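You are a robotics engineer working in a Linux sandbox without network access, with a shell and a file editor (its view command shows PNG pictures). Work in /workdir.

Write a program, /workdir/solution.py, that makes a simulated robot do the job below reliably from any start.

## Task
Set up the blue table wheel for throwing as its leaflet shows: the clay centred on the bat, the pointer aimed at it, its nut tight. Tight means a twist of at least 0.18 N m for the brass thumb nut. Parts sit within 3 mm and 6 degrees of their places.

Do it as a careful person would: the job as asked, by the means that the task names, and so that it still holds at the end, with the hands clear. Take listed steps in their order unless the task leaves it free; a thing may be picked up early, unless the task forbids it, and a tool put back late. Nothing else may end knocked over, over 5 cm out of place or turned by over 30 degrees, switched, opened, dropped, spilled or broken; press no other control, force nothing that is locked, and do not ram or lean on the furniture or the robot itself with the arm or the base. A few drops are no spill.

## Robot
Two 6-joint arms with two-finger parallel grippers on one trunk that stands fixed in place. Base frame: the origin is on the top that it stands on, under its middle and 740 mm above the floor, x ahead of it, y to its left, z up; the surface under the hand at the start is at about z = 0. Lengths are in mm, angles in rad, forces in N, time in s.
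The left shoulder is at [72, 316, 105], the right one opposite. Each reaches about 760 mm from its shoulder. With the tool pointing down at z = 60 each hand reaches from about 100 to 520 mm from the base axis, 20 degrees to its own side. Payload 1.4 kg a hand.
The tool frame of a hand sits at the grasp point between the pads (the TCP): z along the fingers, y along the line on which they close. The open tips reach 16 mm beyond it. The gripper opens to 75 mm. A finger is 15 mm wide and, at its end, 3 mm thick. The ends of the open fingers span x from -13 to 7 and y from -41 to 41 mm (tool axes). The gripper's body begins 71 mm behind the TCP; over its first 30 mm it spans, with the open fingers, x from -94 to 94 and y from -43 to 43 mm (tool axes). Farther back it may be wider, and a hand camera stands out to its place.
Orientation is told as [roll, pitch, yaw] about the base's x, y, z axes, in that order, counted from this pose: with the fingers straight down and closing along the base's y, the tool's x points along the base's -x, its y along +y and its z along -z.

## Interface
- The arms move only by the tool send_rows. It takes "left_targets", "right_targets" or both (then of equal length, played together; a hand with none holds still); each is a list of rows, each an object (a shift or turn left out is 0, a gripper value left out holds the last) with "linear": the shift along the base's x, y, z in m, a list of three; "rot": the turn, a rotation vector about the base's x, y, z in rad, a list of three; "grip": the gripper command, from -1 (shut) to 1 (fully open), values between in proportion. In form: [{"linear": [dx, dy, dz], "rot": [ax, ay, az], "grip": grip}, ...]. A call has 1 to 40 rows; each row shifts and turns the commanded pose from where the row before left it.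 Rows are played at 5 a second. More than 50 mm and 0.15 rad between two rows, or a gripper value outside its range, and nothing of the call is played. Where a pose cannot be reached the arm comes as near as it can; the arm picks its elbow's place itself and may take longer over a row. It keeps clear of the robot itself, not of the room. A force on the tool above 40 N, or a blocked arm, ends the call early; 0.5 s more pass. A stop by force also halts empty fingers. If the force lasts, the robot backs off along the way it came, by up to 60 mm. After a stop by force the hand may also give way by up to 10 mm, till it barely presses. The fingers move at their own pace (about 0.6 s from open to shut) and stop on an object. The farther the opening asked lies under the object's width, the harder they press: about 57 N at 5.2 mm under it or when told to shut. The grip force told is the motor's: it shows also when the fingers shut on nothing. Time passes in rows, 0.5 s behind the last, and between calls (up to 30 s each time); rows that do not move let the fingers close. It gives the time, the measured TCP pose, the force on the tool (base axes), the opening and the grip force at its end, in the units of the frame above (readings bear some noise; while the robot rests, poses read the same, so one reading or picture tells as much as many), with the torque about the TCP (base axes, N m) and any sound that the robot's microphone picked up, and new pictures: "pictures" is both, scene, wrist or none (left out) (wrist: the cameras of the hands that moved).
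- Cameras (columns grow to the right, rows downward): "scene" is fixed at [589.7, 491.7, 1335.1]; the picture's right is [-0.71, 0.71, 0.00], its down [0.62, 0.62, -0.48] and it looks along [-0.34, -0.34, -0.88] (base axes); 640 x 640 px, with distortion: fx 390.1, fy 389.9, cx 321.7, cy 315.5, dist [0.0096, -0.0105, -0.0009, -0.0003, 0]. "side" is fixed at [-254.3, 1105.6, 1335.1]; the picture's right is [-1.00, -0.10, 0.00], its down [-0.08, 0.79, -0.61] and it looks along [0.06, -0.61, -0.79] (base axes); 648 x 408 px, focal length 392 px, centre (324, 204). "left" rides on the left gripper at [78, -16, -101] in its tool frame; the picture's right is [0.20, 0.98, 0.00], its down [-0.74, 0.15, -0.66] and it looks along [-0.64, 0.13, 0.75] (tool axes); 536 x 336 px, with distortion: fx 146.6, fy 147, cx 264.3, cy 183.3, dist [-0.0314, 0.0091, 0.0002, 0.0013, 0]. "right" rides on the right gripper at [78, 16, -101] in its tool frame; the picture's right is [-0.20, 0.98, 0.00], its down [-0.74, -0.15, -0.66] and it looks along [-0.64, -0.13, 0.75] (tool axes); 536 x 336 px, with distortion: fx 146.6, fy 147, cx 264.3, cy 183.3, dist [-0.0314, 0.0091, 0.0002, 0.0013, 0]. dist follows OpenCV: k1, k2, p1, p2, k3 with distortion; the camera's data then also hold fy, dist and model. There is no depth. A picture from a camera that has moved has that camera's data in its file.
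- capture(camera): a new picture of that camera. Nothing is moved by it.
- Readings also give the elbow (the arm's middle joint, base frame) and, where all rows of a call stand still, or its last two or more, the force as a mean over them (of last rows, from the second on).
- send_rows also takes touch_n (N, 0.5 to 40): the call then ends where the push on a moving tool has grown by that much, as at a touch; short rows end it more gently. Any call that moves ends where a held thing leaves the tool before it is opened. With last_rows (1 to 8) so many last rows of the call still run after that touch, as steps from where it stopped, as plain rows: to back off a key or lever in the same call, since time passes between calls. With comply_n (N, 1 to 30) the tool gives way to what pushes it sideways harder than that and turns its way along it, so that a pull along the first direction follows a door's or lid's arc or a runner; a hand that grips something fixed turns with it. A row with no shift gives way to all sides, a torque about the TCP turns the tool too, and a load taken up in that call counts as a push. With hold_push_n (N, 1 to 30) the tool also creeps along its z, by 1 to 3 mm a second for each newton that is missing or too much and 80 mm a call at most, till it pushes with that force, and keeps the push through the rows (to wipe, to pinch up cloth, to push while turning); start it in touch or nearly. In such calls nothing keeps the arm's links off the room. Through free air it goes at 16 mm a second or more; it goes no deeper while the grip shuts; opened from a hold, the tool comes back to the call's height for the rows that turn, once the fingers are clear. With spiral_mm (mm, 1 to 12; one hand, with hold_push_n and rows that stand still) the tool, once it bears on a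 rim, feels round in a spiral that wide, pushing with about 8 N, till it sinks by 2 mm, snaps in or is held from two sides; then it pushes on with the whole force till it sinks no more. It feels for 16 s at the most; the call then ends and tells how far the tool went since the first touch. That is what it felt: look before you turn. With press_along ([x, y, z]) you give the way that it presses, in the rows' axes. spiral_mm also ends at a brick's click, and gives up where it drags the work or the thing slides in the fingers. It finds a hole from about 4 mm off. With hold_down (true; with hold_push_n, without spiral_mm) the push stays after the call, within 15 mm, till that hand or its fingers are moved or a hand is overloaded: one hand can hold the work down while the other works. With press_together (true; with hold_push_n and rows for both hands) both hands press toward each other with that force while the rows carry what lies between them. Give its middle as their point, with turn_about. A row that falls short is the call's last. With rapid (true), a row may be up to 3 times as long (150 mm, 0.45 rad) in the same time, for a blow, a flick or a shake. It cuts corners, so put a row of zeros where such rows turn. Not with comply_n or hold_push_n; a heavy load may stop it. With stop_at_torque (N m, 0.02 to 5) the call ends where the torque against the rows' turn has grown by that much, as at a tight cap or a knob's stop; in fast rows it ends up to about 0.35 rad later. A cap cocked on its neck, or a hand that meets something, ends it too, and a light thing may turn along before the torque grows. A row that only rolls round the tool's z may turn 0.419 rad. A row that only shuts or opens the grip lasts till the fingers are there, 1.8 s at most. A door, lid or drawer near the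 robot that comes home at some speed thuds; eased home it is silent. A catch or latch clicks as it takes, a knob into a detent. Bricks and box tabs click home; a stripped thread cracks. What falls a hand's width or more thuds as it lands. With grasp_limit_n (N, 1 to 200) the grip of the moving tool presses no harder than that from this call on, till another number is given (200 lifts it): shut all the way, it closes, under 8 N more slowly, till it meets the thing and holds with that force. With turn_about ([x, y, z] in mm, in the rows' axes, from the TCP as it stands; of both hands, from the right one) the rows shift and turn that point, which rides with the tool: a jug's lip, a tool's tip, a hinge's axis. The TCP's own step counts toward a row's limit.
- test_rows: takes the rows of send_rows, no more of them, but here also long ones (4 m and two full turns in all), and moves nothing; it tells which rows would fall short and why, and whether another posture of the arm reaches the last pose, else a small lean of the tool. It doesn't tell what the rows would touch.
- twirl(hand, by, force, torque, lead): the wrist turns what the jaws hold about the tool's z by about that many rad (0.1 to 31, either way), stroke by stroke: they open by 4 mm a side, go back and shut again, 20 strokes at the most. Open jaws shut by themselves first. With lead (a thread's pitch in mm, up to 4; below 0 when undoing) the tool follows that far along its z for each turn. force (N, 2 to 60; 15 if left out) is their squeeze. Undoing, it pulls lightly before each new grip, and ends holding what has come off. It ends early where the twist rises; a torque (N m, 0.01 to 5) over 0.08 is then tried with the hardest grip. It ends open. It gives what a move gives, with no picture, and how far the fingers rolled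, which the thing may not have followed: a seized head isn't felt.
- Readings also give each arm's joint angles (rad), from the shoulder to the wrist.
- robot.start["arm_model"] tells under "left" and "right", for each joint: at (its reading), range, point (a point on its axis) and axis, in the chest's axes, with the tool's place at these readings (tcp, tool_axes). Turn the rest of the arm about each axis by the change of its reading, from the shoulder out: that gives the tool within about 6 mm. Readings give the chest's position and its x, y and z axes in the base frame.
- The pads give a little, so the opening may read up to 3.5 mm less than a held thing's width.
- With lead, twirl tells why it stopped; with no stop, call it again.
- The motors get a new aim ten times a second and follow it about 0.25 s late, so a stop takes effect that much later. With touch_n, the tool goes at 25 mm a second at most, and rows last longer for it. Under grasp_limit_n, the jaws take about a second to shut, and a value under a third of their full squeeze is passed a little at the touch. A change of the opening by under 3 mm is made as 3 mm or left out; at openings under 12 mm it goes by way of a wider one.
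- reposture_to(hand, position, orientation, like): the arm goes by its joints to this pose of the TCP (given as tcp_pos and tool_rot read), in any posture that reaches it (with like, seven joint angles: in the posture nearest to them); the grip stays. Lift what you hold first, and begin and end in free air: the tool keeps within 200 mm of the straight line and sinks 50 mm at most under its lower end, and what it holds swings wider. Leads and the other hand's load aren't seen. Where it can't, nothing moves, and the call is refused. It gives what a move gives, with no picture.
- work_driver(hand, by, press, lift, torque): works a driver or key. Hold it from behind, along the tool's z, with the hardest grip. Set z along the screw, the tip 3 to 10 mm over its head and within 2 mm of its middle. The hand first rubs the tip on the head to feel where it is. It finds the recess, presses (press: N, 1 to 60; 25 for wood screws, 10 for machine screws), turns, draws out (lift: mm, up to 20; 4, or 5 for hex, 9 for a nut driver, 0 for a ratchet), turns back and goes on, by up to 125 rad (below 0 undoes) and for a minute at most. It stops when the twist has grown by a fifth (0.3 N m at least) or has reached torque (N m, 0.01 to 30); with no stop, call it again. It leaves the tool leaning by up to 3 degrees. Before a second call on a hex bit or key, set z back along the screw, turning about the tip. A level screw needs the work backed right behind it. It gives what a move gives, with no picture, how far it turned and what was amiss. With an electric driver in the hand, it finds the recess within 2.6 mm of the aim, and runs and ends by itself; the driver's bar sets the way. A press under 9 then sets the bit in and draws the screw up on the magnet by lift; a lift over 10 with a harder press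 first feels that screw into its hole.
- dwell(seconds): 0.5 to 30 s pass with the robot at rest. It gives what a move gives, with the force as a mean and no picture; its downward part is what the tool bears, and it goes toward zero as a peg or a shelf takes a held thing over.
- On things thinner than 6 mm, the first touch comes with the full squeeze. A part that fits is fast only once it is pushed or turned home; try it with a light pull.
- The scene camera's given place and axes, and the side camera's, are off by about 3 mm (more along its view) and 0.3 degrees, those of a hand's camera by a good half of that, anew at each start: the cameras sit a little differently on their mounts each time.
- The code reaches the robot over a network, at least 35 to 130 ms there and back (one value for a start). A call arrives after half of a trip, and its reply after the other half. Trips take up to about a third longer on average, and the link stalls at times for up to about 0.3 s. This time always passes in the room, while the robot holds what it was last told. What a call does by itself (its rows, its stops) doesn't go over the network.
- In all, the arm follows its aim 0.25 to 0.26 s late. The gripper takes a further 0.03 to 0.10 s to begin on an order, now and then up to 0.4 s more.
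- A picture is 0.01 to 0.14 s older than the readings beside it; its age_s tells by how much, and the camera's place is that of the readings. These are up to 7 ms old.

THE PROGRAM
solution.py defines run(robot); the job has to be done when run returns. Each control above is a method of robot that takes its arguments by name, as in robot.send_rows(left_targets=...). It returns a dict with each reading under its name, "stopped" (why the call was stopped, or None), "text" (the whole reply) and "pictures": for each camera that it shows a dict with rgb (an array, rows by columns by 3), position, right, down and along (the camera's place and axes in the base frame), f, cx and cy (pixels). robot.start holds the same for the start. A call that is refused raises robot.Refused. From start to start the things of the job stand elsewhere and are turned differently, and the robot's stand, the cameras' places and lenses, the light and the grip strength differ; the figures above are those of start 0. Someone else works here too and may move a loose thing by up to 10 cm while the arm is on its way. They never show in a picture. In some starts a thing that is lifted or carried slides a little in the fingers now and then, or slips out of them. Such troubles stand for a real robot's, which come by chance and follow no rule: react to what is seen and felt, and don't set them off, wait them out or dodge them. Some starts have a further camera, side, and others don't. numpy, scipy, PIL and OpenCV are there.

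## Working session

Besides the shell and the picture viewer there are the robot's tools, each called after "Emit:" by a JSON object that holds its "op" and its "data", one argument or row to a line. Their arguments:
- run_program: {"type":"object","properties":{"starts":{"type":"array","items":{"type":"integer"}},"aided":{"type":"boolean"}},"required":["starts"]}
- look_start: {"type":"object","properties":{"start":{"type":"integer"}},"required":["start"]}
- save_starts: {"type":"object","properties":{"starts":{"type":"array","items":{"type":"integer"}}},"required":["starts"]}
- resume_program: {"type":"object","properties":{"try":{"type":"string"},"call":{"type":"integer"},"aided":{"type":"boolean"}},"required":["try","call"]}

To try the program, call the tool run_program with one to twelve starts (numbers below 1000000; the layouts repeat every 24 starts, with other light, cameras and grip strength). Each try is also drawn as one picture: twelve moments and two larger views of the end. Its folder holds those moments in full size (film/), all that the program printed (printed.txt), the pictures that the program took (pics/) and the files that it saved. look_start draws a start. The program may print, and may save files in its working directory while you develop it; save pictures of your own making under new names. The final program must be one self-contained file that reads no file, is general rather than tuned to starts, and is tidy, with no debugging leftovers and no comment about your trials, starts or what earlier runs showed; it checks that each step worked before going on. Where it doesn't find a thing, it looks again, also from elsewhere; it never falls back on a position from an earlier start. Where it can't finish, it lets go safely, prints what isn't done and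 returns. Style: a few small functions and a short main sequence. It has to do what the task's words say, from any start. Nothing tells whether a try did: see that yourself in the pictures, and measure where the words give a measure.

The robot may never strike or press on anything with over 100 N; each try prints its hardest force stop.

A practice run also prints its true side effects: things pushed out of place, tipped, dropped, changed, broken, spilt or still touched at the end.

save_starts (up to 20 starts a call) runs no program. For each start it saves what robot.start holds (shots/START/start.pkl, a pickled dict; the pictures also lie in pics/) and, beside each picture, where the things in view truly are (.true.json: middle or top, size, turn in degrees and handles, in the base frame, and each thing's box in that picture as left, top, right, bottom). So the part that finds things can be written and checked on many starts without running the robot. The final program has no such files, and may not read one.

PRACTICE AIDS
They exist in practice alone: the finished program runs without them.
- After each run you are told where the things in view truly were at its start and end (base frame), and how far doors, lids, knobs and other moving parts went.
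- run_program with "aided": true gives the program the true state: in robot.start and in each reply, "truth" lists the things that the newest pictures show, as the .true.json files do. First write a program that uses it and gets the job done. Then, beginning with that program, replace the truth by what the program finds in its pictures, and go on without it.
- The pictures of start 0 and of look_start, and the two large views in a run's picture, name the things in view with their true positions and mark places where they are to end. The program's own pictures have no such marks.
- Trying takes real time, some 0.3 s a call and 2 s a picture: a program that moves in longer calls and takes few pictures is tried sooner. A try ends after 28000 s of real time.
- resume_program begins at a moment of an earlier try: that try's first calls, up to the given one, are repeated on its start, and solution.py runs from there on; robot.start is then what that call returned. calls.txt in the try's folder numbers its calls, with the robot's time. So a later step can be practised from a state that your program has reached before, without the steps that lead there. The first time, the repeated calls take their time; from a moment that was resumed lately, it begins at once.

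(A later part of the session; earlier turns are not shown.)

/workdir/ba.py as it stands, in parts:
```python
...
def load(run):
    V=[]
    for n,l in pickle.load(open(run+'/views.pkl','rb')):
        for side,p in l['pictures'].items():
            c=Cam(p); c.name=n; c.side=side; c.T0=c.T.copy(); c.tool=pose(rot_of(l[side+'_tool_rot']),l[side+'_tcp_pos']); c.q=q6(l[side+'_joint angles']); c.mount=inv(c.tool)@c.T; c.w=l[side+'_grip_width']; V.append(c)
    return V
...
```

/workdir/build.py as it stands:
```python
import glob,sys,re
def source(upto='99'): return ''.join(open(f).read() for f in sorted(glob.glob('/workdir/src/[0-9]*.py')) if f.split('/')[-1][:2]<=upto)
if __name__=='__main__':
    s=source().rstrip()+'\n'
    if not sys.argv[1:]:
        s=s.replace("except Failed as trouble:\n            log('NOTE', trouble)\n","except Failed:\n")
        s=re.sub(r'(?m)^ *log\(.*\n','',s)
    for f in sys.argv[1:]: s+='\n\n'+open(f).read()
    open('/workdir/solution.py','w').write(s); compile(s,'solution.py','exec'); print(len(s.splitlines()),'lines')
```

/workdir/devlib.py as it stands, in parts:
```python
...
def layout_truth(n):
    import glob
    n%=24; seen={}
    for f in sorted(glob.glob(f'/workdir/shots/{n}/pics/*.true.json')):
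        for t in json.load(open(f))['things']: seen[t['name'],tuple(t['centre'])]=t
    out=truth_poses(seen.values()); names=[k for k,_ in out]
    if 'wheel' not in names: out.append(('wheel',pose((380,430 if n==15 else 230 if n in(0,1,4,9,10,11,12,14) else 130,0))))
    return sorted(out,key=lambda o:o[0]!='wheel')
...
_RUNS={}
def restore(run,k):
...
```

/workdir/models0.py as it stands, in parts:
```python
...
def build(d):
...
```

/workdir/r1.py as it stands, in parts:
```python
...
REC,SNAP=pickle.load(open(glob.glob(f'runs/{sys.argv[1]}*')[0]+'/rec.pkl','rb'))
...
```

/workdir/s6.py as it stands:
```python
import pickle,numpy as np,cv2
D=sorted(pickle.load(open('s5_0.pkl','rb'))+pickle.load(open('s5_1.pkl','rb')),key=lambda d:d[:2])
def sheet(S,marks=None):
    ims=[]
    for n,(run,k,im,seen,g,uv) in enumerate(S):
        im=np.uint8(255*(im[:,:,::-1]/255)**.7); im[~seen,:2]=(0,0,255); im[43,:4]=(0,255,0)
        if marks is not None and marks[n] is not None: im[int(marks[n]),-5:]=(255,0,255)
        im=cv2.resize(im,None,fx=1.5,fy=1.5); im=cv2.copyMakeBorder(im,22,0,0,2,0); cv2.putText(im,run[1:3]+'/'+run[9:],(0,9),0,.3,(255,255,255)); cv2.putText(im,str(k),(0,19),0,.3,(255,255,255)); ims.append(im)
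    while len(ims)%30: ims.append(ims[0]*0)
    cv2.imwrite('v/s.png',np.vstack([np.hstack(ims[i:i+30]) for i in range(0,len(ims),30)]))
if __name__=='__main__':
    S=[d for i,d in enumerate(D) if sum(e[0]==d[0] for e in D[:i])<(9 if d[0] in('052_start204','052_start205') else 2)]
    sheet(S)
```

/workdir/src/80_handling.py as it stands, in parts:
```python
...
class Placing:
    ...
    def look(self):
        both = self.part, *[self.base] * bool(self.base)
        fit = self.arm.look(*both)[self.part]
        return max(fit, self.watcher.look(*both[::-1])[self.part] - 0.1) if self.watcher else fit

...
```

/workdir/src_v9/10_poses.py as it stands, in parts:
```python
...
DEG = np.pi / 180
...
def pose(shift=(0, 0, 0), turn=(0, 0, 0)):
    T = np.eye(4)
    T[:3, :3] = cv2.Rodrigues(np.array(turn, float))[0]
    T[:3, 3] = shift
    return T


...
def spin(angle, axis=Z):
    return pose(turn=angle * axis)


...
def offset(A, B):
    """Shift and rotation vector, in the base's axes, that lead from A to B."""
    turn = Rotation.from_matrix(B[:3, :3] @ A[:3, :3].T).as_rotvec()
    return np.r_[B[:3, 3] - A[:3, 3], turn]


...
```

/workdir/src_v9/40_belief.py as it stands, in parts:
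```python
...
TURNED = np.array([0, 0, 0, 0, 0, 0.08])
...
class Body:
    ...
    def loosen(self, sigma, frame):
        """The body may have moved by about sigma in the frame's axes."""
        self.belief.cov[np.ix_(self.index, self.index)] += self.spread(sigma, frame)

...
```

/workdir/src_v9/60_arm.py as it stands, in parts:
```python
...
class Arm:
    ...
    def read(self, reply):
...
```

```bash
cd /workdir; sed -n '75,162p' src/20_shapes.py; sed -n '55,100p' runs/061_start250/log.txt | cut -c1-190
```

```text
        return hidden


def crosses(eye, points, middle, radius):
    """Which lines from the eye to the points pass through a ball."""
    rays = points - eye
    t = (rays @ (middle - eye) / (rays ** 2).sum(1)).clip(0, 1)
    return norm(eye + rays * t[:, None] - middle, axis=1) < radius


class Shape:
    def __init__(self, *solids, edges=None, grow=-0.05):
        self.solids, self.grow = solids, grow
        self.edges = np.vstack([s.edges for s in solids]) if edges is None else edges
        points = np.vstack([s.edges[:, :3] for s in solids])
        self.middle = (points.min(0) + points.max(0)) / 2
        self.radius = norm(points - self.middle, axis=1).max()
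        self.large = self.radius > 70
        self.points = points[np.unique((points / 8).round(), axis=0, return_index=True)[1]]

    def hides(self, eye, points):
        hidden = crosses(eye, points, self.middle, self.radius + 3)
        if hidden.any():
            hidden[hidden] = np.any([solid.hides(eye, points[hidden], self.grow) for solid in self.solids], 0)
        return hidden


DECK = 66.3
SOCKET = pose((101.9, -101.9, 0), np.pi / 4 * Z)


def wheel_shape():
    corner = [8 * np.array([np.cos(a) * np.cos(e), np.sin(a) * np.cos(e), np.sin(e)])
              for a, e in itertools.product(np.linspace(0, np.pi / 2, 4), repeat=2)]
    body = np.array([(i * (117 + x), j * (117 + y), h) for i in (1, -1) for j in (1, -1)
                     for x, y, z in corner for h in (DECK - 8 + z, 8 - z)])
    pegs = [Solid(lathe([(4, DECK), (4, 80), (2.5, 82)], i * 55.2, j * 75.6))
            for i in (1, -1) for j in (1, -1)]
    return Shape(Solid(body), *pegs,
                 Solid(lathe([(20, DECK), (20, 81.3), (19, 82.3)], sides=32)), Solid(rod(14, 82.3, 94.3)),
                 Solid(np.vstack([block(6, 10.5, 94.3, 110.5), block(5, 10.5, 94.3, 112)])),
                 Solid(place(SOCKET, block(11.8, 11.8, DECK, 96.3)), place(SOCKET, block(6.5, 6.5, DECK, 96.3))))


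def pan_shape():
    return Shape(Solid(half_lathe([(114.6, 0), (122, 40)], 48),
                       lathe([(111.3, 3.6), (118.1, 40)], sides=96), rod(24.4, 0, 5)),
                 Solid(half_lathe([(28.3, 3.6), (28.3, 19.6)], 16), rod(24.4, 3.6, 19.6, sides=32)),
                 *[Solid(rod(8.7, 3.6, 18, i * 75.7, 55.4), rod(4.75, 3.6, 18, i * 75.7, 55.4)) for i in (1, -1)])


def disc(r, z0, z1, finger_hole, finger_x, pin_hole, *holes):
    return Solid(rod(r, z0, z1, sides=96), *holes,
                 *[rod(finger_hole, z0, z1, x=i * finger_x, sides=32) for i in (1, -1)],
                 *[rod(pin_hole, z0, z1, y=i * 58.1, sides=16) for i in (1, -1)])


def finger_shape(side):
    """One finger, its pad in the plane y = 0, with the two edges that stand out in pictures."""
    flip = np.array([1, side, 1])
    levels = [np.array([(x0, 0, z), (7.1, 0, z), (7.1, thick, z), (x0 + slant, thick, z)]) * flip
              for z, x0, thick, slant in ((16, -3.5, 2.6, 0), (-12, -28, 7.4, 8), (-50, -62, 25, 30), (-75, -88, 30, 0))]
    lines = [[(7.0, 3.0, 13), (7.1, 7.4, -12), (7.3, 18.2, -38)],
             [(-7.1, -0.2, 12), (-29.3, 1.0, -12), (-54.3, 2.8, -40)]]
    edges = [row for line in np.array(lines) * flip for a, b in zip(line, line[1:])
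             for row in edge_points(a, b, np.zeros(6))]
    return Shape(*[Solid(np.vstack(pair)) for pair in zip(levels, levels[1:])], edges=np.array(edges), grow=1.2)


SHAPES = {
    'wheel': wheel_shape(),
    'pan': pan_shape(),
    'head': Shape(disc(75, 11.4, 20, 14, 36, 3.5, block(6.5, 11, 11.4, 20)), Solid(rod(20, 0, 11.4))),
    'bat': Shape(disc(78, 0, 9, 13.2, 50.2, 6.85)),
    'rack': Shape(Solid(block(70, 22, 0, 30)), Solid(block(6, 6, 30, 114, x=45))),
    'bare rack': Shape(Solid(block(70, 22, 0, 30), block(6.5, 6.5, 4, 30, x=45), *[rod(3.5, 10, 30, x, sides=12) for x in (-50, -5)])),
    'pin': Shape(Solid(lathe([(6, 0), (6, 8.5), (4.5, 10)])), Solid(rod(3, -12, 0, sides=16))),
    'ball': Shape(Solid(lathe([(21, 0), (21.8, 0.45), (24.3, 4.1), (25.5, 8.2), (26, 13)] +
                              [(26 * np.cos(e), 20.4 + 23.8 * np.sin(e)) for e in np.linspace(0, 1.45, 10)], sides=32))),
    'post': Shape(Solid(block(6, 6, 1.7, 110.3)), Solid(block(4, 4, 110.3, 122.5)), Solid(rod(2.8, 122.5, 136, sides=16))),
    'pointer': Shape(Solid(block(11, 11, 0, 14.8), block(4.5, 4.5, 0, 14.8)), Solid(block(32.3, 6, 0.5, 9.4, x=43.3)),
                     Solid(np.vstack([block(0, 6, 2, 8, x=75.6), block(0, 0.5, 5, 6, x=100)]))),
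    'nut': Shape(Solid(rod(13.2, 4, 14.2, sides=32), rod(3.1, 4, 14.2, sides=16)), Solid(rod(7, 0, 4))),
}
FINGERS = {side: finger_shape(side) for side in (1, -1)}
PALM = Shape(Solid(block(50, 75, -200, -62, x=-43)), edges=np.zeros((0, 12)))


STEP first pan half
PLAN pan left 0.9 False [ 17.2 117.9  34.9  13.5 169.6 -17. ]
   route 1.0 245.0
18 t59.7 r n14  at [ 329.7 -426.2  241.7] want [ -53.3 -186.6    4.3] lag [ 0.6 -0.7 -0.7] F [-0.1  1.2 -1.7] M [-0.02, 0.0, 0.01] w 75.0 0.1  
   route 1.0 242.0
19 t64.6 l n20  at [358.1 492.1  68.1] want [  28.5   65.9 -176.4] lag [-0.8  0.1  1.3] F [-0.3  1.2  0.3] M [0.03, 0.04, 0.02] w 27.9 0.0  
   look20 l [ 1.3 -0.5 -0.5  0.2 -0.7 -0.2] PAN:0.68([0.3 0.2 0. ]1.5) whee:0.68 pan:0.73 poin:0.90
21 t66.5 l n1 {'touch_n': 10} at [362.  491.5  66.2] want [ 2.7 -0.7 -0.8] lag [-0.1  0.6 -0.7] F [-2.  -0.6 -0.3] M [0.02, -0.03, 0.04] w 27.9 0.2  
   look22 l [-0.3  0.8  0.1  0.1 -0.1  0.2] PAN:0.71 whee:0.68 pan:0.75 poin:0.89
23 t68.8 l n3 {'touch_n': 10} at [361.2 490.5  53.4] want [ -0.2  -1.4 -13.9] lag [-0.3 -0.3  0.9] F [-1.3 -1.2  0.1] M [-0.02, -0.01, 0.01] w 27.9 0.0  
   look24 l [ 0.2  0.4 -0.2 -0.1  0.   0.1] PAN:0.72 whee:0.69 pan:0.76 poin:0.89
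25 t71.3 l n4 {'touch_n': 10} at [362.2 490.7  35.3] want [  0.   -0.1 -18.4] lag [ 0.9 -0.1  0.5] F [0.5 0.6 0.2] M [-0.03, 0.01, 0.02] w 27.9 0.1  
26 t72.1 l n1 {'touch_n': 10} at [361.7 490.9  34. ] want [-0.5  0.1 -0.3] lag [-0.   0.2 -1. ] F [1.1 0.3 0.6] M [-0.01, 0.0, 0.03] w 27.9 0.1  
   look27 l [ 0.7 -0.5 -0.1 -0.1  0.  -0.1] PAN:0.76 whee:0.70 pan:0.78!5 poin:0.86
28 t74.1 l n1 {'grasp_limit_n': 200} at [361.7 489.8  33.5] want [0. 0. 0.] lag [-0.5 -0.5 -0.3] F [0.  0.4 2.7] M [0.09, 0.03, 0.02] w 3.6 55.2  
29 t75.5 l n4  at [363.9 491.3  52.5] want [ 0.1 -0.2 22.1] lag [ 2.2  1.5 -3. ] F [ 0.4  0.2 -1.6] M [0.04, -0.07, 0.02] w 3.6 54.7  
30 t76.3 l n1  at [363.5 491.6  66.6] want [ 0.1 -0.  15. ] lag [-0.3  0.4 -0.9] F [ 0.6  0.6 -2. ] M [0.1, -0.1, 0.03] w 3.6 54.7  
   look31 l [ 0.6 -0.3 -0.5  0.  -0.2 -0.2] PAN*:0.55([ 2.   0.4 -0.6]1.1) whee:0.75 pan:0.75
NOTE no clear way for the left arm
   route 0.7 178.0
32 t89.4 l n13  at [314.6 502.3  53.5] want [-47.8  11.5 -16.6] lag [-1.9 -0.5  3.6] F [ 0.4 -1.3 -1.2] M [0.12, 0.0, 0.04] w 3.6 55.2  
   look33 l [-0.3 -0.3 -0.2 -0.  -0.  -0.2] PAN*:0.69 whee:0.73 pan:0.78
34 t91.5 l n2 {'touch_n': 15} at [318.1 503.1  43.3] want [ 2.4  0.4 -9.6] lag [ 1.3  0.7 -0.3] F [-1.7 -0.5 -1.1] M [0.07, -0.05, -0.01] w 3.6 55.0  
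35 t92.3 l n1 {'touch_n': 15} at [317.6 502.6  42.5] want [-0.9 -0.5  0.2] lag [ 0.4 -0.  -1.1] F [ 1.   1.3 -0.7] M [0.07, -0.02, -0.05] w 3.6 55.2  
   look36 l [-0.8  0.5 -0.  -0.   0.1  0.2] PAN*:0.68 whee:0.69 pan:0.79 poin:0.53
37 t94.3 l n2 {'touch_n': 15} at [317.8 502.1  38.7] want [ 0.1 -0.7 -5. ] lag [ 1.1 -0.3  1.3] F [-0.2 -0.4 -0.3] M [0.05, -0.07, -0.03] w 3.6 54.4  
38 t95.1 l n1 {'touch_n': 15} at [316.8 501.5  37.5] want [-0.7  0.2 -0.9] lag [-0.3 -0.8 -0.4] F [ 0.1  0.3 -0.5] M [0.09, -0.07, 0.01] w 3.6 55.6  
39 t95.9 l n1 {'touch_n': 15} at [316.8 502.5  37.3] want [-0.   0.5 -0. ] lag [ 0.   0.5 -0.1] F [-0.5 -1.  -1.3] M [0.08, -0.04, 0.02] w 3.6 55.0  
   look40 l [-0.2 -0.1 -0.  -0.1 -0.   0.1] PAN*:0.67 whee:0.68 pan:0.78 poin:0.74
41 t98.3 l n3 {'touch_n': 3} at [316.7 502.   33.9] want [ 0.4  0.  -4.6] lag [-0.1 -0.4  1. ] F [ 0.3  0.2 -0.3] M [0.05, -0.06, 0.0] w 3.6 54.8  
   look42 l [-0.4  0.3  0.3  0.1 -0.   0. ] PAN*:0.68 whee:0.66 pan:0.80 poin:0.71
   left [-0.13 -0.11  0.73]
43 t100.2 l n1  at [316.4 502.5  33.9] want [ 0. -0.  1.] lag [ 0.2  0.2 -1.3] F [-1.  -0.3 -1.7] M [0.07, -0.05, -0.02] w 3.6 55.1  
   SEAT [0.07 0.09 0.43 0.04 0.07 0.24]
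44 t101.2 l n1  at [315.8 501.8  34.8] want [0. 0. 0.] lag [-0.6 -0.5  0.7] F [-1.3 -1.6 -0.3] M [0.01, 0.01, 0.03] w 27.7 0.1  
45 t102.6 l n4  at [314.6 501.2  65. ] want [ 0.1 -0.  32. ] lag [-1.2 -0.7 -1.8] F [-0.5 -0.2 -0.2] M [0.04, -0.01, 0.01] w 27.7 0.1  
   look46 l [ 0.3  0.1 -0.7 -0.   0.   0. ] PAN:0.71 whee:0.71 pan:0.80 poin:0.76
   FREE [-0.19  0.1  -0.01 -0.23  0.55  0.28]
   route 1.0 184.0
47 t106.3 l n10  at [261.9 448.2 186.2] want [-51.8 -52.8 120. ] lag [0.2 1.  2.2] F [0.4 0.8 0.8] M [0.01, 0.01, 0.02] w 74.8 0.0  
   watch left 4.96 [261.8 447.2 183.5   0.  155.    0. ]
   look48 l [-0.3 -0.9  0.   0.   0.  -0.2] PAN:0.82([0.2 0.8 0. ]0.3) whee:0.75 poin:0.78
   route 1.0 186.0
49 t114.7 l n33  at [299.7 409.  183.4] want [ 38.6 -39.2  -2.8] lag [ 0.3 -0.5 -0.1] F [-0.9 -0.4 -0.1] M [-0.01, 0.01, -0.02] w 74.8 0.1  
   watch left 4.94 [ 299.5  409.5  183.5 -113.4  113.4   25.1]
   look50 l [ 0.4 -0.9  0.7  0.2  0.3 -0.4] PAN:0.68 whee:0.45 poin:0.88
```

View /workdir/runs/061_start250/ov/031.jpg

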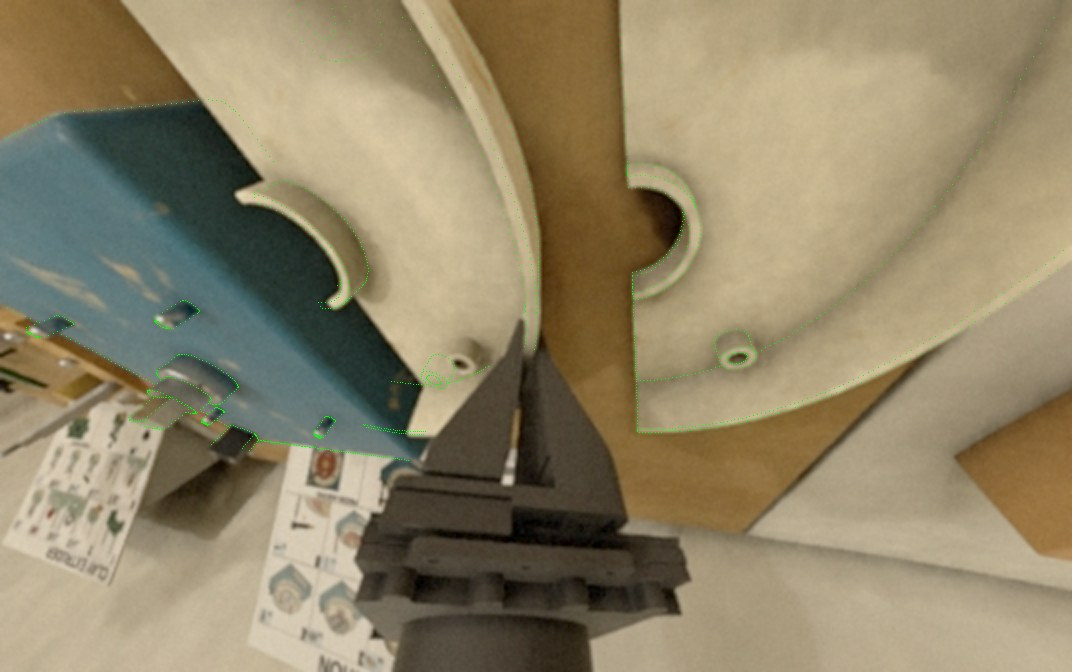

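```bash
cd /workdir; sed -n '1,55p' runs/061_start250/log.txt | grep -E "cand pan" | cut -c1-190; grep -E "FOUND|HUNT" runs/061_start250/log.txt | head -4; cat src/50_vision.py; python - <<'EOF'
import json,glob
for f in sorted(glob.glob('/workdir/shots/10/pics/*scene.true.json')):
    for t in json.load(open(f))['things']:
        if 'pan' in t['name']: print(t['centre'],t['yaw'])
EOF
```

```text
      cand pan [317. 389.   0.   0.   0. -15.] 0.7 0.66 3
      cand pan [353. 548.   0.   0.   0.  15.] 0.63 0.76 3
      cand pan [350. 551.   0.   0.   0. -15.] 0.63 0.74 3
      cand pan [317. 386.   0.   0.   0. -45.] 0.63 0.64 3
      cand pan [317. 389.   0.   0.   0. -15.] 0.71 0.66 3
      cand pan [368. 503.   0.   0.   0. 150.] 0.65 0.32 3
      cand pan [317. 389.   0.   0.   0. -45.] 0.64 0.62 3
      cand pan [338. 392.   0.   0.   0. -15.] 0.61 0.58 3
   HUNT pan 3 [300. 447.   0.] 50 -> 0.81 [300.1 385.9   0.1  -0.2   0.1  19.1] 17s
   HUNT pan 5 [280. 444.   0.] 26 -> 0.83 [300.3 386.   -0.   -0.1   0.1  19.1] 24s
   FOUND pan [300.3 386.   -0.   -0.1   0.1  19.1]
   HUNT ball 3 [355. -27.   0.] 50 -> 0.8 [ 315.9 -113.3    0.1    0.    -0.   -45.9] 36s
# --------------------------------------------------------------------- vision

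SEEN = 0.35   # the least share of a thing's edges that must be found in a picture
THERE = 0.45  # the share that shows it to be still in its place
FOUND = 0.51  # and to be in a new one; a large thing needs more
SWELL = 1.0   # by how many pixels blur may move an outline
BLURS = (8, 8, 5, 3, 2, 2, 1)


def gradients(image):
    return [cv2.Sobel(np.float32(image), -1, *order, scale=1 / 8) for order in ((1, 0), (0, 1))]


def gain_for(picture):
    """The factor that brings a camera's edges to a standard strength."""
    return float(70 / np.percentile(norm(np.dstack(gradients(picture['rgb'])), axis=2), 98))


def unhidden(eye, points, bodies):
    """Which of the points none of the bodies hides from the eye."""
    seen = np.ones(len(points), bool)
    for body in bodies:
        to_body = inv(body.pose)
        seen[seen] = ~body.shape.hides(place(to_body, eye), place(to_body, points[seen]))
    return seen


def search(sights, T, moves, doubt, blurs=BLURS):
    """Breeds from some motions of a body at T the one that brings its edges onto those in the pictures."""
    chance, firm = np.random.default_rng(0), inv(doubt)
    sights = [(view, E[::len(E) // 120 + 1]) for view, E in sights if len(E)]
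    stiffness = sum(view.stiffness(E, T) for view, E in sights) / len(sights)
    for r in blurs:
        score = sum(view.nearness(E, T, moves, r) for view, E in sights) / len(sights) - 0.003 * (moves @ firm * moves).sum(1)
        best = moves[np.argsort(-score)[:60]]
        spread = np.linalg.cholesky(inv(4 * firm + stiffness / (0.3 * r) ** 2))
        moves = np.vstack([best, np.repeat(best, 14, 0) + chance.normal(size=(840, 6)) @ spread.T])
    return score.max(), best[0]


class Match(NamedTuple):
    fit: float      # the share of the edges in sight that were found
    support: float  # how many these are
    pose: np.ndarray
    move: np.ndarray
    information: np.ndarray
    pull: np.ndarray


class View:
    """A picture, with the camera's body and the things that may block its sight."""

    def __init__(self, picture, gain, camera, hand, things, balls):
        self.gain, self.camera, self.hand, self.things, self.balls = gain, camera, hand, things, balls
        self.image = picture['rgb'].astype(np.float32)
        self.size = np.array(self.image.shape[1::-1])
        self.focal = np.array([picture['f'], picture.get('fy', picture['f'])])
        self.centre = np.array([picture['cx'], picture['cy']])
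        self.dist = [float(k) for k in picture.get('dist', np.zeros(5))]
        self.unexplained, self.tinted = np.ones((2, *self.image.shape[:2]), np.float32)

    def pixels(self, points):
        """Where points, given in the camera's frame, lie in the picture."""
        depth = np.maximum(points[..., 2], 1e-3)
        x, y = (points[..., 0] / depth).clip(-3, 3), (points[..., 1] / depth).clip(-3, 3)
        k1, k2, p1, p2, k3 = self.dist
        r = np.minimum(x * x + y * y, 5)
        gain = 1 + r * (k1 + r * (k2 + r * k3))
        return np.stack([x * gain + 2 * p1 * x * y + p2 * (r + 2 * x * x),
                         y * gain + p1 * (r + 2 * y * y) + 2 * p2 * x * y], -1) * self.focal + self.centre

    def index(self, uv):
        return tuple(np.int32(uv[..., k] + 0.5).clip(0, self.size[k] - 1) for k in (1, 0))

    def covers(self, uv):
        return ((uv > 2) & (uv < self.size - 3)).all(-1)

    def in_sight(self, body, points):
        """Which of the points, given in the base frame, are in the picture and not hidden by another body."""
        camera = self.camera.pose
        Q = place(inv(camera), points)
        seen = self.covers(self.pixels(Q)) & (Q[:, 2] > 20)
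        for ball in self.balls[norm(self.balls[:, :3] - camera[:3, 3], axis=1) < norm(Q, axis=1).max(initial=0) + 40]:
            seen &= ~crosses(camera[:3, 3], points, ball[:3], ball[3])
        seen[seen] = unhidden(camera[:3, 3], points[seen], [other for other in self.hand + self.things if other is not body])
        return seen

    def edges(self, body, T, alone=False):
        """The creases and outlines that are in sight with the body at T."""
        E, eye = body.shape.edges, place(inv(T), self.camera.pose[:3, 3])
        rays = eye - E[:, :3]
        E = E[((E[:, 6:9] * E[:, 9:]).sum(1) < 0.6) | ((rays * E[:, 6:9]).sum(1) * (rays * E[:, 9:]).sum(1) < 0)]
        E = E if alone else E[self.in_sight(body, place(T, E[:, :3]))]
        return E[~body.shape.hides(eye, E[:, :3])] if body.shape.grow < 0 else E

    def project(self, E, T):
        """The edges' pixels, normals and weights, and how a motion of their body shifts the pixels."""
        T = inv(self.camera.pose) @ T
        Q = place(T, E[:, :3])
        uv = self.pixels(Q)
        along = self.pixels(Q + E[:, 3:6] @ T[:3, :3].T) - uv
        slope = np.stack([(self.pixels(Q + 0.1 * axis) - uv) * 10 for axis in T[:3, :3].T], 2)
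        return (uv, unit(along) @ [[0, 1], [-1, 0]], np.minimum(norm(along, axis=1), 2.5) / 2.5,
                np.concatenate([slope, np.cross(E[:, None, :3], slope)], 2))

    def edge_maps(self):
        """For each blur and each of eight directions: how near each pixel is to such an edge."""
        gx, gy = gradients(self.image * self.gain)
        xx, xy, yy = [(a * b).sum(2) for a, b in ((gx, gx), (gx, gy), (gy, gy))]
        power = [c * c * xx + 2 * c * s * xy + s * s * yy for c, s in np.float32([np.cos(turns(16)), np.sin(turns(16))]).T[:8]]
        strength = [self.unexplained * self.tinted * p / (p + 50) * (p / (xx + yy + 1)) ** 3 for p in power]
        return {r: np.array([cv2.GaussianBlur(cv2.dilate(s, np.ones((r | 1, r | 1))), (0, 0), r / 2) -
                             0.6 * cv2.blur(cv2.dilate(s, np.ones((r | 1, r | 1))), (31, 31)) for s in strength], np.float16)
                for r in set(BLURS)}

    def blank_known(self):
        """Keeps the known things' edges, and all of those that have none, out of the edge maps."""
        for body in self.things:
            self.unexplained[self.index(self.project(self.edges(body, body.pose), body.pose)[0])] = 0
            for solid in body.shape.solids * (not len(body.shape.edges)):
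                Q = place(inv(self.camera.pose) @ body.pose, solid.edges[:, :3])
                Q = Q[Q[:, 2] > 0.35 * np.abs(Q[:, :2]).max(1)]
                if len(Q):
                    cv2.fillConvexPoly(self.unexplained, cv2.convexHull(np.int32(self.pixels(Q))), 0)
        self.unexplained = cv2.erode(self.unexplained, np.ones((4, 4)))

    def stiffness(self, E, T):
        """The mean square by which a motion of the body shifts its edges across themselves."""
        _, across, weight, J = self.project(E, T)
        J = np.einsum('ni,nij->nj', across, J)
        return J.T * weight @ J / weight.sum()

    def nearness(self, E, T, moves, blur):
        """For each motion of the body: how near its edges come to like ones in the picture."""
        weight, T = self.project(E, T)[2], inv(self.camera.pose) @ T
        turned = np.float32(Rotation.from_rotvec(-moves[:, 3:]).as_matrix() @ T[:3, :3].T)
        Q = np.float32(E[:, :3]) @ turned + np.float32(place(T, moves[:, None, :3]))
        uv = self.pixels(Q)
        along = self.pixels(Q + np.float32(E[:, 3:6]) @ turned) - uv
        way = np.int32(np.arctan2(along[..., 1], along[..., 0]) * 8 / np.pi + 12.5) % 8
        return (self.edge_maps[blur][(way, *self.index(uv))] * self.covers(uv)) @ weight / weight.sum()

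    def nearest_edge(self, uv, across, reach):
        """The distance across to the likeliest edge at each pixel, and the edge's strength."""
        s = np.arange(-reach.max() - 1, reach.max() + 1.1, 0.5)
        grid, along = uv[:, None] + across[:, None] * s[:, None], across[:, None, ::-1] * [1, -1]
        profile = sum(cv2.remap(self.image, np.float32(grid + k * along), None, cv2.INTER_CUBIC,
                                borderMode=cv2.BORDER_REPLICATE) for k in (-0.9, 0, 0.9)) / 3
        slope = norm(profile[:, 2:] - profile[:, :-2], axis=2) * self.gain
        a, b, c = slope[:, :-2], slope[:, 1:-1], slope[:, 2:]
        where = s[2:-2] + 0.25 * (c - a) / np.maximum(2 * b - a - c, 1e-6)
        b = b * ((b > a) & (b >= c) & (np.abs(where) < reach[:, None]))
        best = np.arange(len(uv)), (np.minimum(b, 25) * np.exp(-(s[2:-2] / reach[:, None]) ** 2)).argmax(1)
        return where[best] * (b[best] > 0), b[best] ** 2 / (b[best] ** 2 + 100)

    def refine(self, body, move, doubt, reaches):
        """Fits the body to the nearest edges, starting from a motion of it."""
        for k, reach in enumerate(reaches):
            T = body.pose @ step(move)
            if k % 4 == 0:
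                E = self.edges(body, T)
            if len(E) < 6:
                return Match(0.0, 0.0, T, move, np.zeros((6, 6)), np.zeros(6))
            uv, across, length, J = self.project(E, T)
            J = np.einsum('ni,nij->nj', across, J)
            reach = 1.6 + np.minimum(2.5 * np.sqrt((J @ doubt * J).sum(1)), reach)
            miss, strength = self.nearest_edge(uv, across, reach)
            length, strength = length * (self.unexplained[self.index(uv)] + 1e-3), strength * self.tinted[self.index(uv)]
            weight = length * strength / ((0.3 * reach) ** 2 + miss ** 2)
            # Blur makes a thing look stouter or slimmer, which must not be taken for its distance.
            swell = (unit(J[:, :3]) * unit(E[:, 6:9] + E[:, 9:])).sum(1)
            J = J - np.outer(swell, swell * weight @ J) / (swell ** 2 @ weight + 1 / SWELL ** 2)
            information, pull = J.T * weight @ J, J.T * weight @ miss
            last, move = move, np.linalg.solve(inv(doubt) + information, pull + information @ move)
        fit = np.average(strength * (np.abs(miss) < 0.9), weights=length)
        # Errors that many edges share set a floor under what one picture can tell.
        ray, size = place(inv(T), self.camera.pose[:3, 3]) - body.shape.middle, norm(uv.std(0)) + 1
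        floor = np.diag([0.08 ** 2] * 3 + [(0.15 / size) ** 2] * 3)
        floor[:3, :3] += np.outer(ray, ray) * (0.25 / size) ** 2
        A = adjoint(pose(body.shape.middle)) * max(1, 0.75 / (fit + 0.01)) ** 3
        soften = inv(np.eye(6) + information @ A @ floor @ A.T)
        return Match(fit, fit * length.sum(), T, last, soften @ information, soften @ pull)

    def match(self, body, thorough):
        """The best fit near the body's pose; a thorough one also tries farther off."""
        A = body.motion_against(self.camera)
        doubt = A @ body.belief.cov @ A.T + 1e-4 * np.diag(SURPRISE ** 2)
        best = self.refine(body, np.zeros(6), doubt, (8, 6, 4, 3, 2, 1, 0.5, 0))
        if thorough and 0 < best.fit < 0.85:
            doubt = 2 * doubt + body.spread(*body.slack)
            moves = np.random.default_rng(0).normal(size=(2000, 6)) @ np.linalg.cholesky(doubt).T
            _, move = search([(self, self.edges(body, body.pose))], body.pose, moves, doubt)
            other = self.refine(body, move, doubt, (2, 2, 1, 1, 0.5, 0))
            if other.support > best.support + 18 * body.held and other.fit > best.fit + (0.15 if body.held else 0.04):
                if body.parent and other.fit > best.fit + 0.15:
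                    body.loosen(*body.slack)
                return other
        return best

    def run_out(self, post):
        """How far the post has slid along itself. Only its foot tells: the first step in colour down its plain face."""
        (x, y, _), (z, aside) = place(inv(post.pose), self.camera.pose[:3, 3]), np.mgrid[20:-70:-1, -3:4]
        face = place(post.pose @ spin(np.arctan2(y, x)), np.stack([np.full(z.shape, 6), aside, z], -1))
        uv = np.float32(self.pixels(place(inv(self.camera.pose), face)))
        colours = self.gain * cv2.remap(self.image, uv, None, cv2.INTER_LINEAR).mean(1)
        slope = norm(np.gradient(colours, axis=0), axis=1) / (norm(np.gradient(uv[:, 3], axis=0), axis=1) + 1e-3)
        foot = z[((slope > 8) & (slope > np.roll(slope, -1))).argmax(), 0]
        return (1.7 - foot) * self.in_sight(post, face[:20, 3]).all()

    def observe(self, body, thorough=False, match=None):
        """Corrects the belief by the body's edges; gives the share of them that fits."""
        match, belief = match or self.match(body, thorough), body.belief
        if match.fit > SEEN:
            prior, seen = belief.mean.copy(), inv(self.camera.pose) @ match.pose
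            for _ in range(3):
                A = body.motion_against(self.camera)
                gain = belief.cov @ A.T @ inv(np.eye(6) + match.information @ A @ belief.cov @ A.T)
                error = offset(np.eye(4), inv(body.pose) @ self.camera.pose @ seen) + A @ (belief.mean - prior)
                belief.mean = prior + gain @ (match.pull + match.information @ error)
            cov = belief.cov - gain @ match.information @ A @ belief.cov
            belief.cov = (cov + cov.T) / 2
        return match.fit


[311.0, 441.0, 20.0] 4.0
[343.0, 593.0, 20.0] 3.0
```

View /workdir/runs/061_start250/ov/020.jpg

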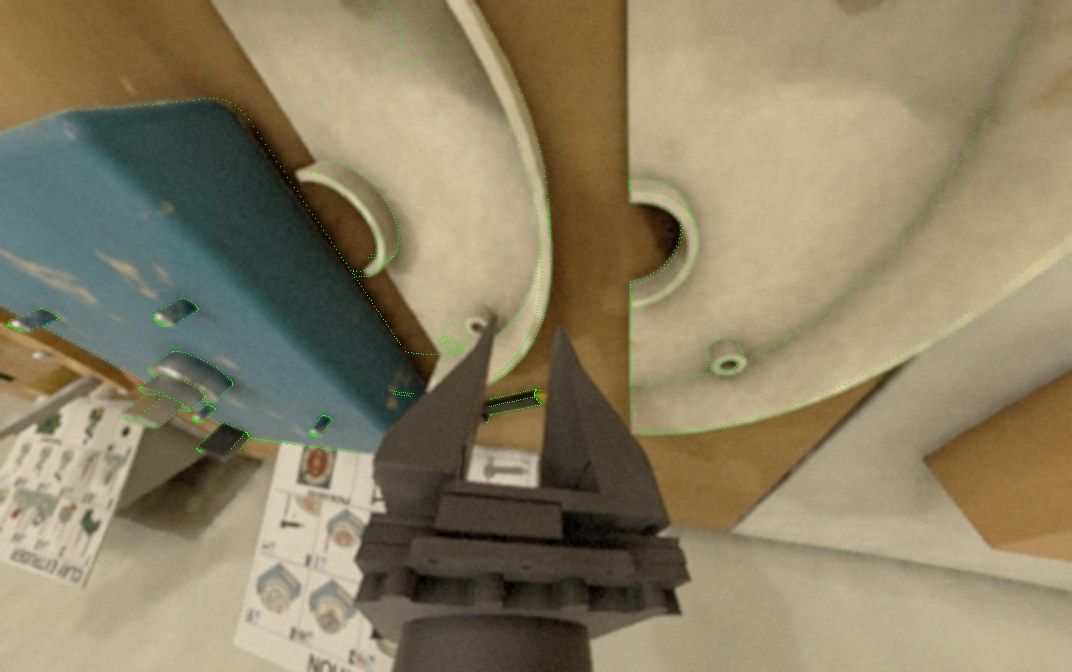

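```bash
cd /workdir; cat src/40_belief.py | sed -n '1,99p'; cat o3.py; ls runs | grep -E "^0(5[2-9]|6)" | wc -l
```

```text
# ----------------------------------------------------------------- the filter

SURPRISE = np.array([2, 2, 2, 0.01, 0.01, 0.01])
SLIDE = np.array([2, 0.1, 2, 0.005, 0.1, 0.005])
TURNED = np.array([0, 0, 0, 0, 0, 0.08])


class Belief:
    """Small corrections to all poses and to both arms' models, with their covariance."""

    def __init__(self):
        self.mean, self.cov = np.zeros(0), np.zeros((0, 0))

    def add(self, sigma):
        n = len(self.mean)
        self.mean, self.cov = np.pad(self.mean, (0, len(sigma))), np.pad(self.cov, (0, len(sigma)))
        index = np.arange(n, n + len(sigma))
        self.fade(index, 0, sigma)
        return index

    def fade(self, index, keep, sigma):
        """Keeps this share of what is known about some corrections."""
        self.mean[index] *= keep
        self.cov[index] *= np.reshape(keep, (-1, 1))
        self.cov[:, index] *= keep
        self.cov[index, index] += (1 - np.square(keep)) * np.square(sigma)

    def learn(self, H, error, sigma):
        """Takes in that H times the change of the corrections is the error, give or take sigma."""
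        gain = self.cov @ H.T @ inv(H @ self.cov @ H.T + np.diag(np.square(sigma)))
        self.mean = self.mean + gain @ error
        self.cov = self.cov - gain @ H @ self.cov


class Body:
    """Something with a pose, on the table or riding on a parent."""

    def __init__(self, belief, T, sigma=(), parent=None, shape=None, name=''):
        self.belief, self.T, self.parent, self.shape, self.name = belief, T, parent, shape, name
        self.index, self.faint = belief.add(sigma), False

    @property
    def local(self):
        return self.T @ step(self.belief.mean[self.index]) if len(self.index) else self.T

    @property
    def pose(self):
        return self.parent.pose @ self.local if self.parent else self.local

    @property
    def middle(self):
        return place(self.pose, self.shape.middle)

    @property
    def held(self):
        return isinstance(self.parent, Arm)

    def jacobian(self):
        J = self.parent.jacobian() if self.parent else np.zeros((6, len(self.belief.mean)))
        if len(self.index):
            J[:, self.index] += adjoint(self.pose)
        return J

    def motion_against(self, other):
        """How the corrections move this body against another, in this body's axes."""
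        return adjoint(inv(self.pose)) @ (self.jacobian() - (other.jacobian() if other else 0))

    def put(self, T, sigma, parent=None):
        """Forgets the old pose for a new one, given against the parent."""
        self.T, self.parent = T, parent
        self.belief.fade(self.index, 0, sigma)

    def attach(self, parent):
        """From now on the body rides on the parent, where it is."""
        belief, F = self.belief, np.eye(len(self.belief.mean))
        F[self.index] = self.motion_against(parent)
        self.T, self.parent = (inv(parent.pose) if parent else np.eye(4)) @ self.pose, parent
        belief.mean[self.index] = 0
        belief.cov = F @ belief.cov @ F.T

    @property
    def slack(self):
        """How far the body may have moved unnoticed, and the frame in whose axes that is told."""
        return (SLIDE, self.parent.pose @ pose(8 * Z)) if self.held else (SURPRISE, self.pose)

    def spread(self, sigma, frame):
        A = adjoint(inv(self.pose) @ frame)
        return A * np.square(sigma) @ A.T

    def loosen(self, sigma, frame):
        """The body may have moved by about sigma in the frame's axes."""
        self.belief.cov[np.ix_(self.index, self.index)] += self.spread(sigma, frame)

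    def settle(self, T, sigma, frame, other=None):
        """The body is known to lie at T against the other, give or take sigma in the frame's axes."""
        H = adjoint(inv(frame) @ self.pose) @ self.motion_against(other)
        self.belief.learn(H, offset(np.eye(4), inv(frame) @ T @ inv(self.pose) @ frame), sigma)


import build,sys,glob; exec(build.source('90')); exec(open('devlib.py').read())
ims=[]
for n in (19,0,15,2):
    S=pickle.load(open(f'shots/{n}/start.pkl','rb')); wy=430 if n==15 else 230 if n in(0,1,4,9,10,11,12,14) else 130
    for c in ('scene','side','left'):
        if c not in S['pictures'] or (c=='left' and 'side' in S['pictures']): continue
        p=S['pictures'][c]; v=View(p,1,None,None,None,None); C=pose(p['position']); C[:3,:3]=np.transpose([p[k] for k in ('right','down','along')])
        x,y=np.mgrid[800:-100:-3,1200:300:-3]; P=np.stack([x,y+wy,0*x+float(sys.argv[1])],-1)
        im=np.uint8(cv2.remap(v.image,np.float32(v.pixels(place(inv(C),P))),None,cv2.INTER_LINEAR))[:,:,::-1].copy()
        for k in range(0,900,100):
            im[k//3,::4]=(0,255,0); im[::4,k//3]=(0,255,0); cv2.putText(im,str((800-k)//100),(0,k//3+10),0,.35,(255,255,0)); cv2.putText(im,str((1200-k)//100),(k//3,295),0,.35,(255,255,0))
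        cv2.putText(im,f'{n}{c}',(200,12),0,.5,(255,0,255)); ims.append(im); print(n,c,np.round(p['position'])-[0,wy,0])
cv2.imwrite('v/l.png',np.vstack([np.hstack(ims[0::2]),np.hstack(ims[1::2])]))
63
```

```bash
cd /workdir; cat > r3.py <<'EOF'
import build,glob; exec(build.source('90')); exec(open('devlib.py').read())
def log(*a): pass
for d in sorted(glob.glob('runs/05[2346]*')+glob.glob('runs/061*')):
    run=d[5:]; n=int(run.split('start')[1]); _RUNS.clear()
    try: REC,SNAP=pickle.load(open(d+'/rec.pkl','rb'))
    except Exception as e: print(run,e); continue
    _RUNS[run]=(REC,SNAP)
    k=min(k for k,S in SNAP.items() if S['wanted'])
    cell,arm,view,w=restore(run,k); T=layout_truth(n); out=[]
    for b in cell.things:
        if b.name in('pan','head','bat','rack','pointer'):
            t=min([P for nm,P in T if nm==b.name],key=lambda P:norm(P[:3,3]-b.pose[:3,3]))
            e=offset(t,b.pose)[5]/DEG
            if b.name in('head','bat'): e=(e+90)%180-90
            out.append(f'{b.name}:{e:.0f}' if abs(e)>2.5 else '')
    if any(out): print(run,*out)
EOF
time python r3.py
```

```text
Traceback (most recent call last):
  File "/workdir/r3.py", line 12, in <module>
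    t=min([P for nm,P in T if nm==b.name],key=lambda P:norm(P[:3,3]-b.pose[:3,3]))
ValueError: min() iterable argument is empty

real	0m1.246s
user	0m1.498s
sys	0m0.189s
```

```bash
cd /workdir; sed -i "s/if b.name in('pan','head','bat','rack','pointer'):/if b.name in('pan','head','bat','rack','pointer') and b.name in dict(T):/" r3.py; time python r3.py
```

```text
052_start207   pan:31  
053_start204 [Errno 2] No such file or directory: 'runs/053_start204/rec.pkl'
053_start216 [Errno 2] No such file or directory: 'runs/053_start216/rec.pkl'
053_start217 [Errno 2] No such file or directory: 'runs/053_start217/rec.pkl'
053_start226 [Errno 2] No such file or directory: 'runs/053_start226/rec.pkl'Traceback (most recent call last):
  File "/workdir/r3.py", line 8, in <module>
    k=min(k for k,S in SNAP.items() if S['wanted'])
ValueError: min() iterable argument is empty

real	0m4.771s
user	0m3.678s
sys	0m1.450s
```

```bash
cd /workdir; sed -i "s/k=min(k for k,S in SNAP.items() if S\['wanted'\])/k=min([k for k,S in SNAP.items() if S['wanted']] or [max(SNAP)])/" r3.py; time python r3.py 2>&1 | grep -v Errno; grep -E "NOTE|STEP second" runs/052_start207/log.txt | head -5
```

```text
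052_start207   pan:31  
061_start250   pan:-18   
STEP second pan half
NOTE the pan does not go into its place
STEP second pin
NOTE the pointer slipped out of the fingers
real	0m5.423s
user	0m4.806s
sys	0m0.957s
```

```bash
cd /workdir; cat > r4.py <<'EOF'
import build,glob,sys,re; exec(build.source('90')); exec(open('devlib.py').read())
def log(*a): pass
rng=np.random.default_rng(1)
for d in sorted(glob.glob('runs/052_start207')+glob.glob('runs/061*')):
    run=d[5:]; n=int(run.split('start')[1]); _RUNS.clear()
    L=open(d+'/log.txt').read()
    for name,k in re.findall(r'PLAN (pan|head|bat) [^\n]*\n(?:(?!   look)[^\n]*\n)*   look(\d+)',L):
        out=[]
        for off in (0,12,-20,30):
            cell,arm,view,w=restore(run,int(k)); part=w[-1]; T0=part.pose
            part.T=part.T@spin(off*DEG); 
            part.loosen(TURNED*float(sys.argv[1]),part.pose)
            f=arm.look(*w,view=view)[part]; out.append(f'{offset(T0,part.pose)[5]/DEG:6.1f} {f:.2f}')
        print(run,name.ljust(4),*out,sep=' | ',flush=True)
EOF
time python r4.py 4
```

```text
052_start207 | pan  |    0.0 0.82 |    0.3 0.82 |  -13.7 0.66 |   24.4 0.71
052_start207 | pan  |  -31.3 0.70 |  -31.5 0.71 |  -32.2 0.67 |   28.7 0.49
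052_start207 | pan  |   -0.1 0.77 |    0.6 0.74 |   -1.4 0.72 |   29.9 0.66
052_start207 | head |   -0.0 0.91 |    0.1 0.90 |    0.1 0.92 |   -0.4 0.92
052_start207 | bat  |    0.0 0.76 |    0.2 0.75 |   -0.2 0.75 |    0.6 0.76
061_start235 | pan  |   -0.3 0.91 |    8.9 0.83 |  -21.5 0.68 |   26.2 0.81
061_start235 | pan  |   -0.1 0.85 |    0.1 0.84 |    0.5 0.85 |   -0.4 0.85
061_start235 | head |   -0.2 0.96 |   -0.3 0.96 |   -0.3 0.96 |   -0.3 0.96
061_start235 | bat  |    0.2 0.69 |    0.2 0.70 |    0.4 0.69 |    0.3 0.70
061_start244 | pan  |   -0.2 0.92 |    0.1 0.92 |  -21.4 0.71 |   25.5 0.84
061_start244 | pan  |   -0.2 0.88 |   -0.3 0.88 |    0.6 0.88 |   -0.4 0.88
061_start244 | head |   -0.0 0.94 |    0.1 0.91 |   -0.0 0.93 |   -0.1 0.94
061_start244 | bat  |   -0.0 0.85 |    0.0 0.85 |   -0.1 0.85 |    0.1 0.85
061_start245 | pan  |   -0.3 0.91 |    9.4 0.87 |  -23.2 0.70 |   24.7 0.81
061_start245 | pan  |   -0.2 0.86 |    0.1 0.86 |    0.5 0.86 |   -0.5 0.86
061_start245 | head |   -0.1 0.93 |   -0.0 0.93 |   -0.2 0.93 |   -0.1 0.93
061_start245 | bat  |   -0.1 0.71 |   -0.2 0.71 |    0.1 0.71 |   -0.2 0.71
061_start245 | bat  |   -0.2 0.81 |   -0.2 0.81 |   -0.2 0.81 |   -0.2 0.81
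061_start246 | pan  |   -0.2 0.90 |    9.0 0.86 |  -10.3 0.77 |   27.0 0.81
061_start246 | pan  |   -0.1 0.83 |    0.2 0.84 |    0.5 0.83 |    0.4 0.84
061_start246 | head |   -0.0 0.28 |   12.0 0.28 |  -20.0 0.28 |   30.0 0.15
061_start246 | head |   -0.1 0.95 |   -0.1 0.95 |   -0.1 0.95 |   -0.1 0.95
061_start246 | bat  |   -0.1 0.71 |   -0.1 0.70 |   -0.2 0.71 |   -0.1 0.70
061_start247 | pan  |   -0.4 0.86 |   -0.5 0.86 |   -8.7 0.69 |   18.2 0.80
061_start247 | pan  |    0.1 0.79 |    0.2 0.79 |    0.7 0.78 |   -0.1 0.79
061_start247 | head |   -0.1 0.92 |    0.1 0.91 |   -0.2 0.92 |    0.1 0.92
061_start247 | head |    0.0 0.92 |    0.1 0.92 |    0.0 0.92 |    0.1 0.92
061_start247 | bat  |   -0.0 0.76 |   -0.0 0.77 |   -0.1 0.76 |   -0.1 0.76
061_start248 | pan  |   -0.4 0.89 |   -0.1 0.89 |  -19.4 0.65 |   25.8 0.78
061_start248 | pan  |   -0.2 0.83 |    0.1 0.83 |    0.5 0.83 |   -0.5 0.83
061_start248 | head |   -0.2 0.94 |   -0.3 0.93 |   -0.0 0.93 |   -0.6 0.93
061_start248 | bat  |   -0.1 0.73 |   -0.1 0.72 |   -0.2 0.72 |   -0.0 0.73
061_start249 | pan  |   -0.3 0.92 |    0.1 0.92 |  -18.7 0.69 |   11.9 0.83
061_start249 | pan  |   -0.3 0.89 |   -0.2 0.89 |    0.7 0.89 |   -0.4 0.89
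061_start249 | head |   -0.2 0.96 |   -0.4 0.96 |    0.0 0.96 |   -0.5 0.96
061_start249 | bat  |    0.3 0.83 |    0.2 0.82 |    0.2 0.82 |    0.3 0.83
061_start250 | pan  |   -1.6 0.69 |   10.5 0.79 |  -20.8 0.66 |   25.7 0.84
061_start250 | pan  |   -0.2 0.84 |   -0.1 0.84 |  -20.1 0.65 |   -0.0 0.84
061_start250 | pan  |   -0.0 0.82 |   -0.3 0.83 |    0.8 0.83 |   -0.0 0.83
061_start250 | head |    0.0 0.93 |   -0.0 0.94 |    0.1 0.94 |   -0.0 0.94
061_start250 | bat  |   -0.3 0.76 |   -0.3 0.76 |   -0.4 0.76 |   -0.2 0.77
061_start251 | pan  |   -0.2 0.86 |    0.1 0.86 |  -20.0 0.70 |   27.4 0.81
061_start251 | pan  |   -0.3 0.84 |   -0.4 0.84 |    0.8 0.84 |   -0.4 0.84
061_start251 | head |    0.1 0.93 |    0.0 0.93 |    0.2 0.93 |   -0.1 0.93
061_start251 | bat  |   -0.2 0.78 |   -0.2 0.79 |   -0.3 0.79 |    0.0 0.79
061_start252 | pan  |   -0.1 0.86 |    0.1 0.86 |  -20.6 0.66 |   18.0 0.82
061_start252 | pan  |   -0.1 0.84 |   -0.1 0.84 |    0.7 0.84 |   -0.0 0.84
061_start252 | head |   -0.3 0.93 |   -0.4 0.92 |   -0.1 0.93 |   -0.7 0.93
061_start252 | bat  |   -0.2 0.81 |   -0.0 0.81 |   -0.3 0.81 |    0.2 0.81
061_start253 | pan  |   -0.4 0.83 |    9.8 0.80 |   -8.6 0.70 |   17.8 0.79
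061_start253 | pan  |    0.1 0.75 |    0.0 0.75 |    0.7 0.76 |   -0.4 0.75
061_start253 | head |   -0.3 0.90 |   -0.1 0.90 |   -0.2 0.89 |   -0.3 0.90
061_start253 | bat  |   -0.3 0.77 |   -0.3 0.77 |   -0.4 0.77 |    0.0 0.77
061_start253 | bat  |   -0.0 0.76 |   -0.0 0.76 |   -0.0 0.76 |    0.0 0.76
061_start254 | pan  |   -0.2 0.89 |    0.1 0.89 |  -21.9 0.68 |   20.2 0.84
061_start254 | pan  |   -0.2 0.85 |    0.0 0.84 |    0.5 0.85 |   -0.7 0.85
061_start254 | head |   -0.1 0.93 |    0.1 0.90 |   -0.2 0.93 |   -0.1 0.93
061_start254 | bat  |    0.0 0.79 |    0.1 0.79 |   -0.0 0.79 |    0.2 0.79
real	0m59.566s
user	1m39.623s
sys	0m0.539s
```

```bash
cd /workdir; ls -t *.py | head -20 | tr '\n' ' '; grep -l "seek(" *.py | tr '\n' ' '; cat s7.py
```

```text
r4.py r3.py r2.py solution.py x17.py ga.py tb2.py df.py tb.py gb.py tc2.py tc.py cv3.py cb.py cv2_.py cv.py x16.py b5.py hb.py hc.py d1.py d2.py r1.py s1.py solution.py from s6 import *
z=np.arange(45,-70,-1); body=[];end=[]; odd={t:[] for t in (3,4,5,7)}
for run,k,im,seen,g,uv in D:
    p=im[:,11:18].mean(1); s=np.linalg.norm(p[2:]-p[:-2],axis=1)*g/np.linalg.norm(uv[2:]-uv[:-2],axis=1); zz=z[1:-1]
    clear=seen[(z>-2)&(z<26)].all()
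    if not clear: continue
    if run not in('052_start204','052_start205'): body.append(s[(zz<25)&(zz>7)].max()); end.append(s[abs(zz-1.7)<3].max())
    for t in odd:
        pk=(s>t)&(s>=np.roll(s,1))&(s>np.roll(s,-1))&(zz<25); e=zz[pk.argmax()]
        if abs(e-1.7)>3: odd[t].append(f'{run[1:3]}/{run[9:]}:{k}={1.7-e:.0f}')
print(len(body),np.percentile(body,[50,90,97,100]).round(1),np.sort(end)[:14].round(1))
for t,v in odd.items(): print(t,*v)
```

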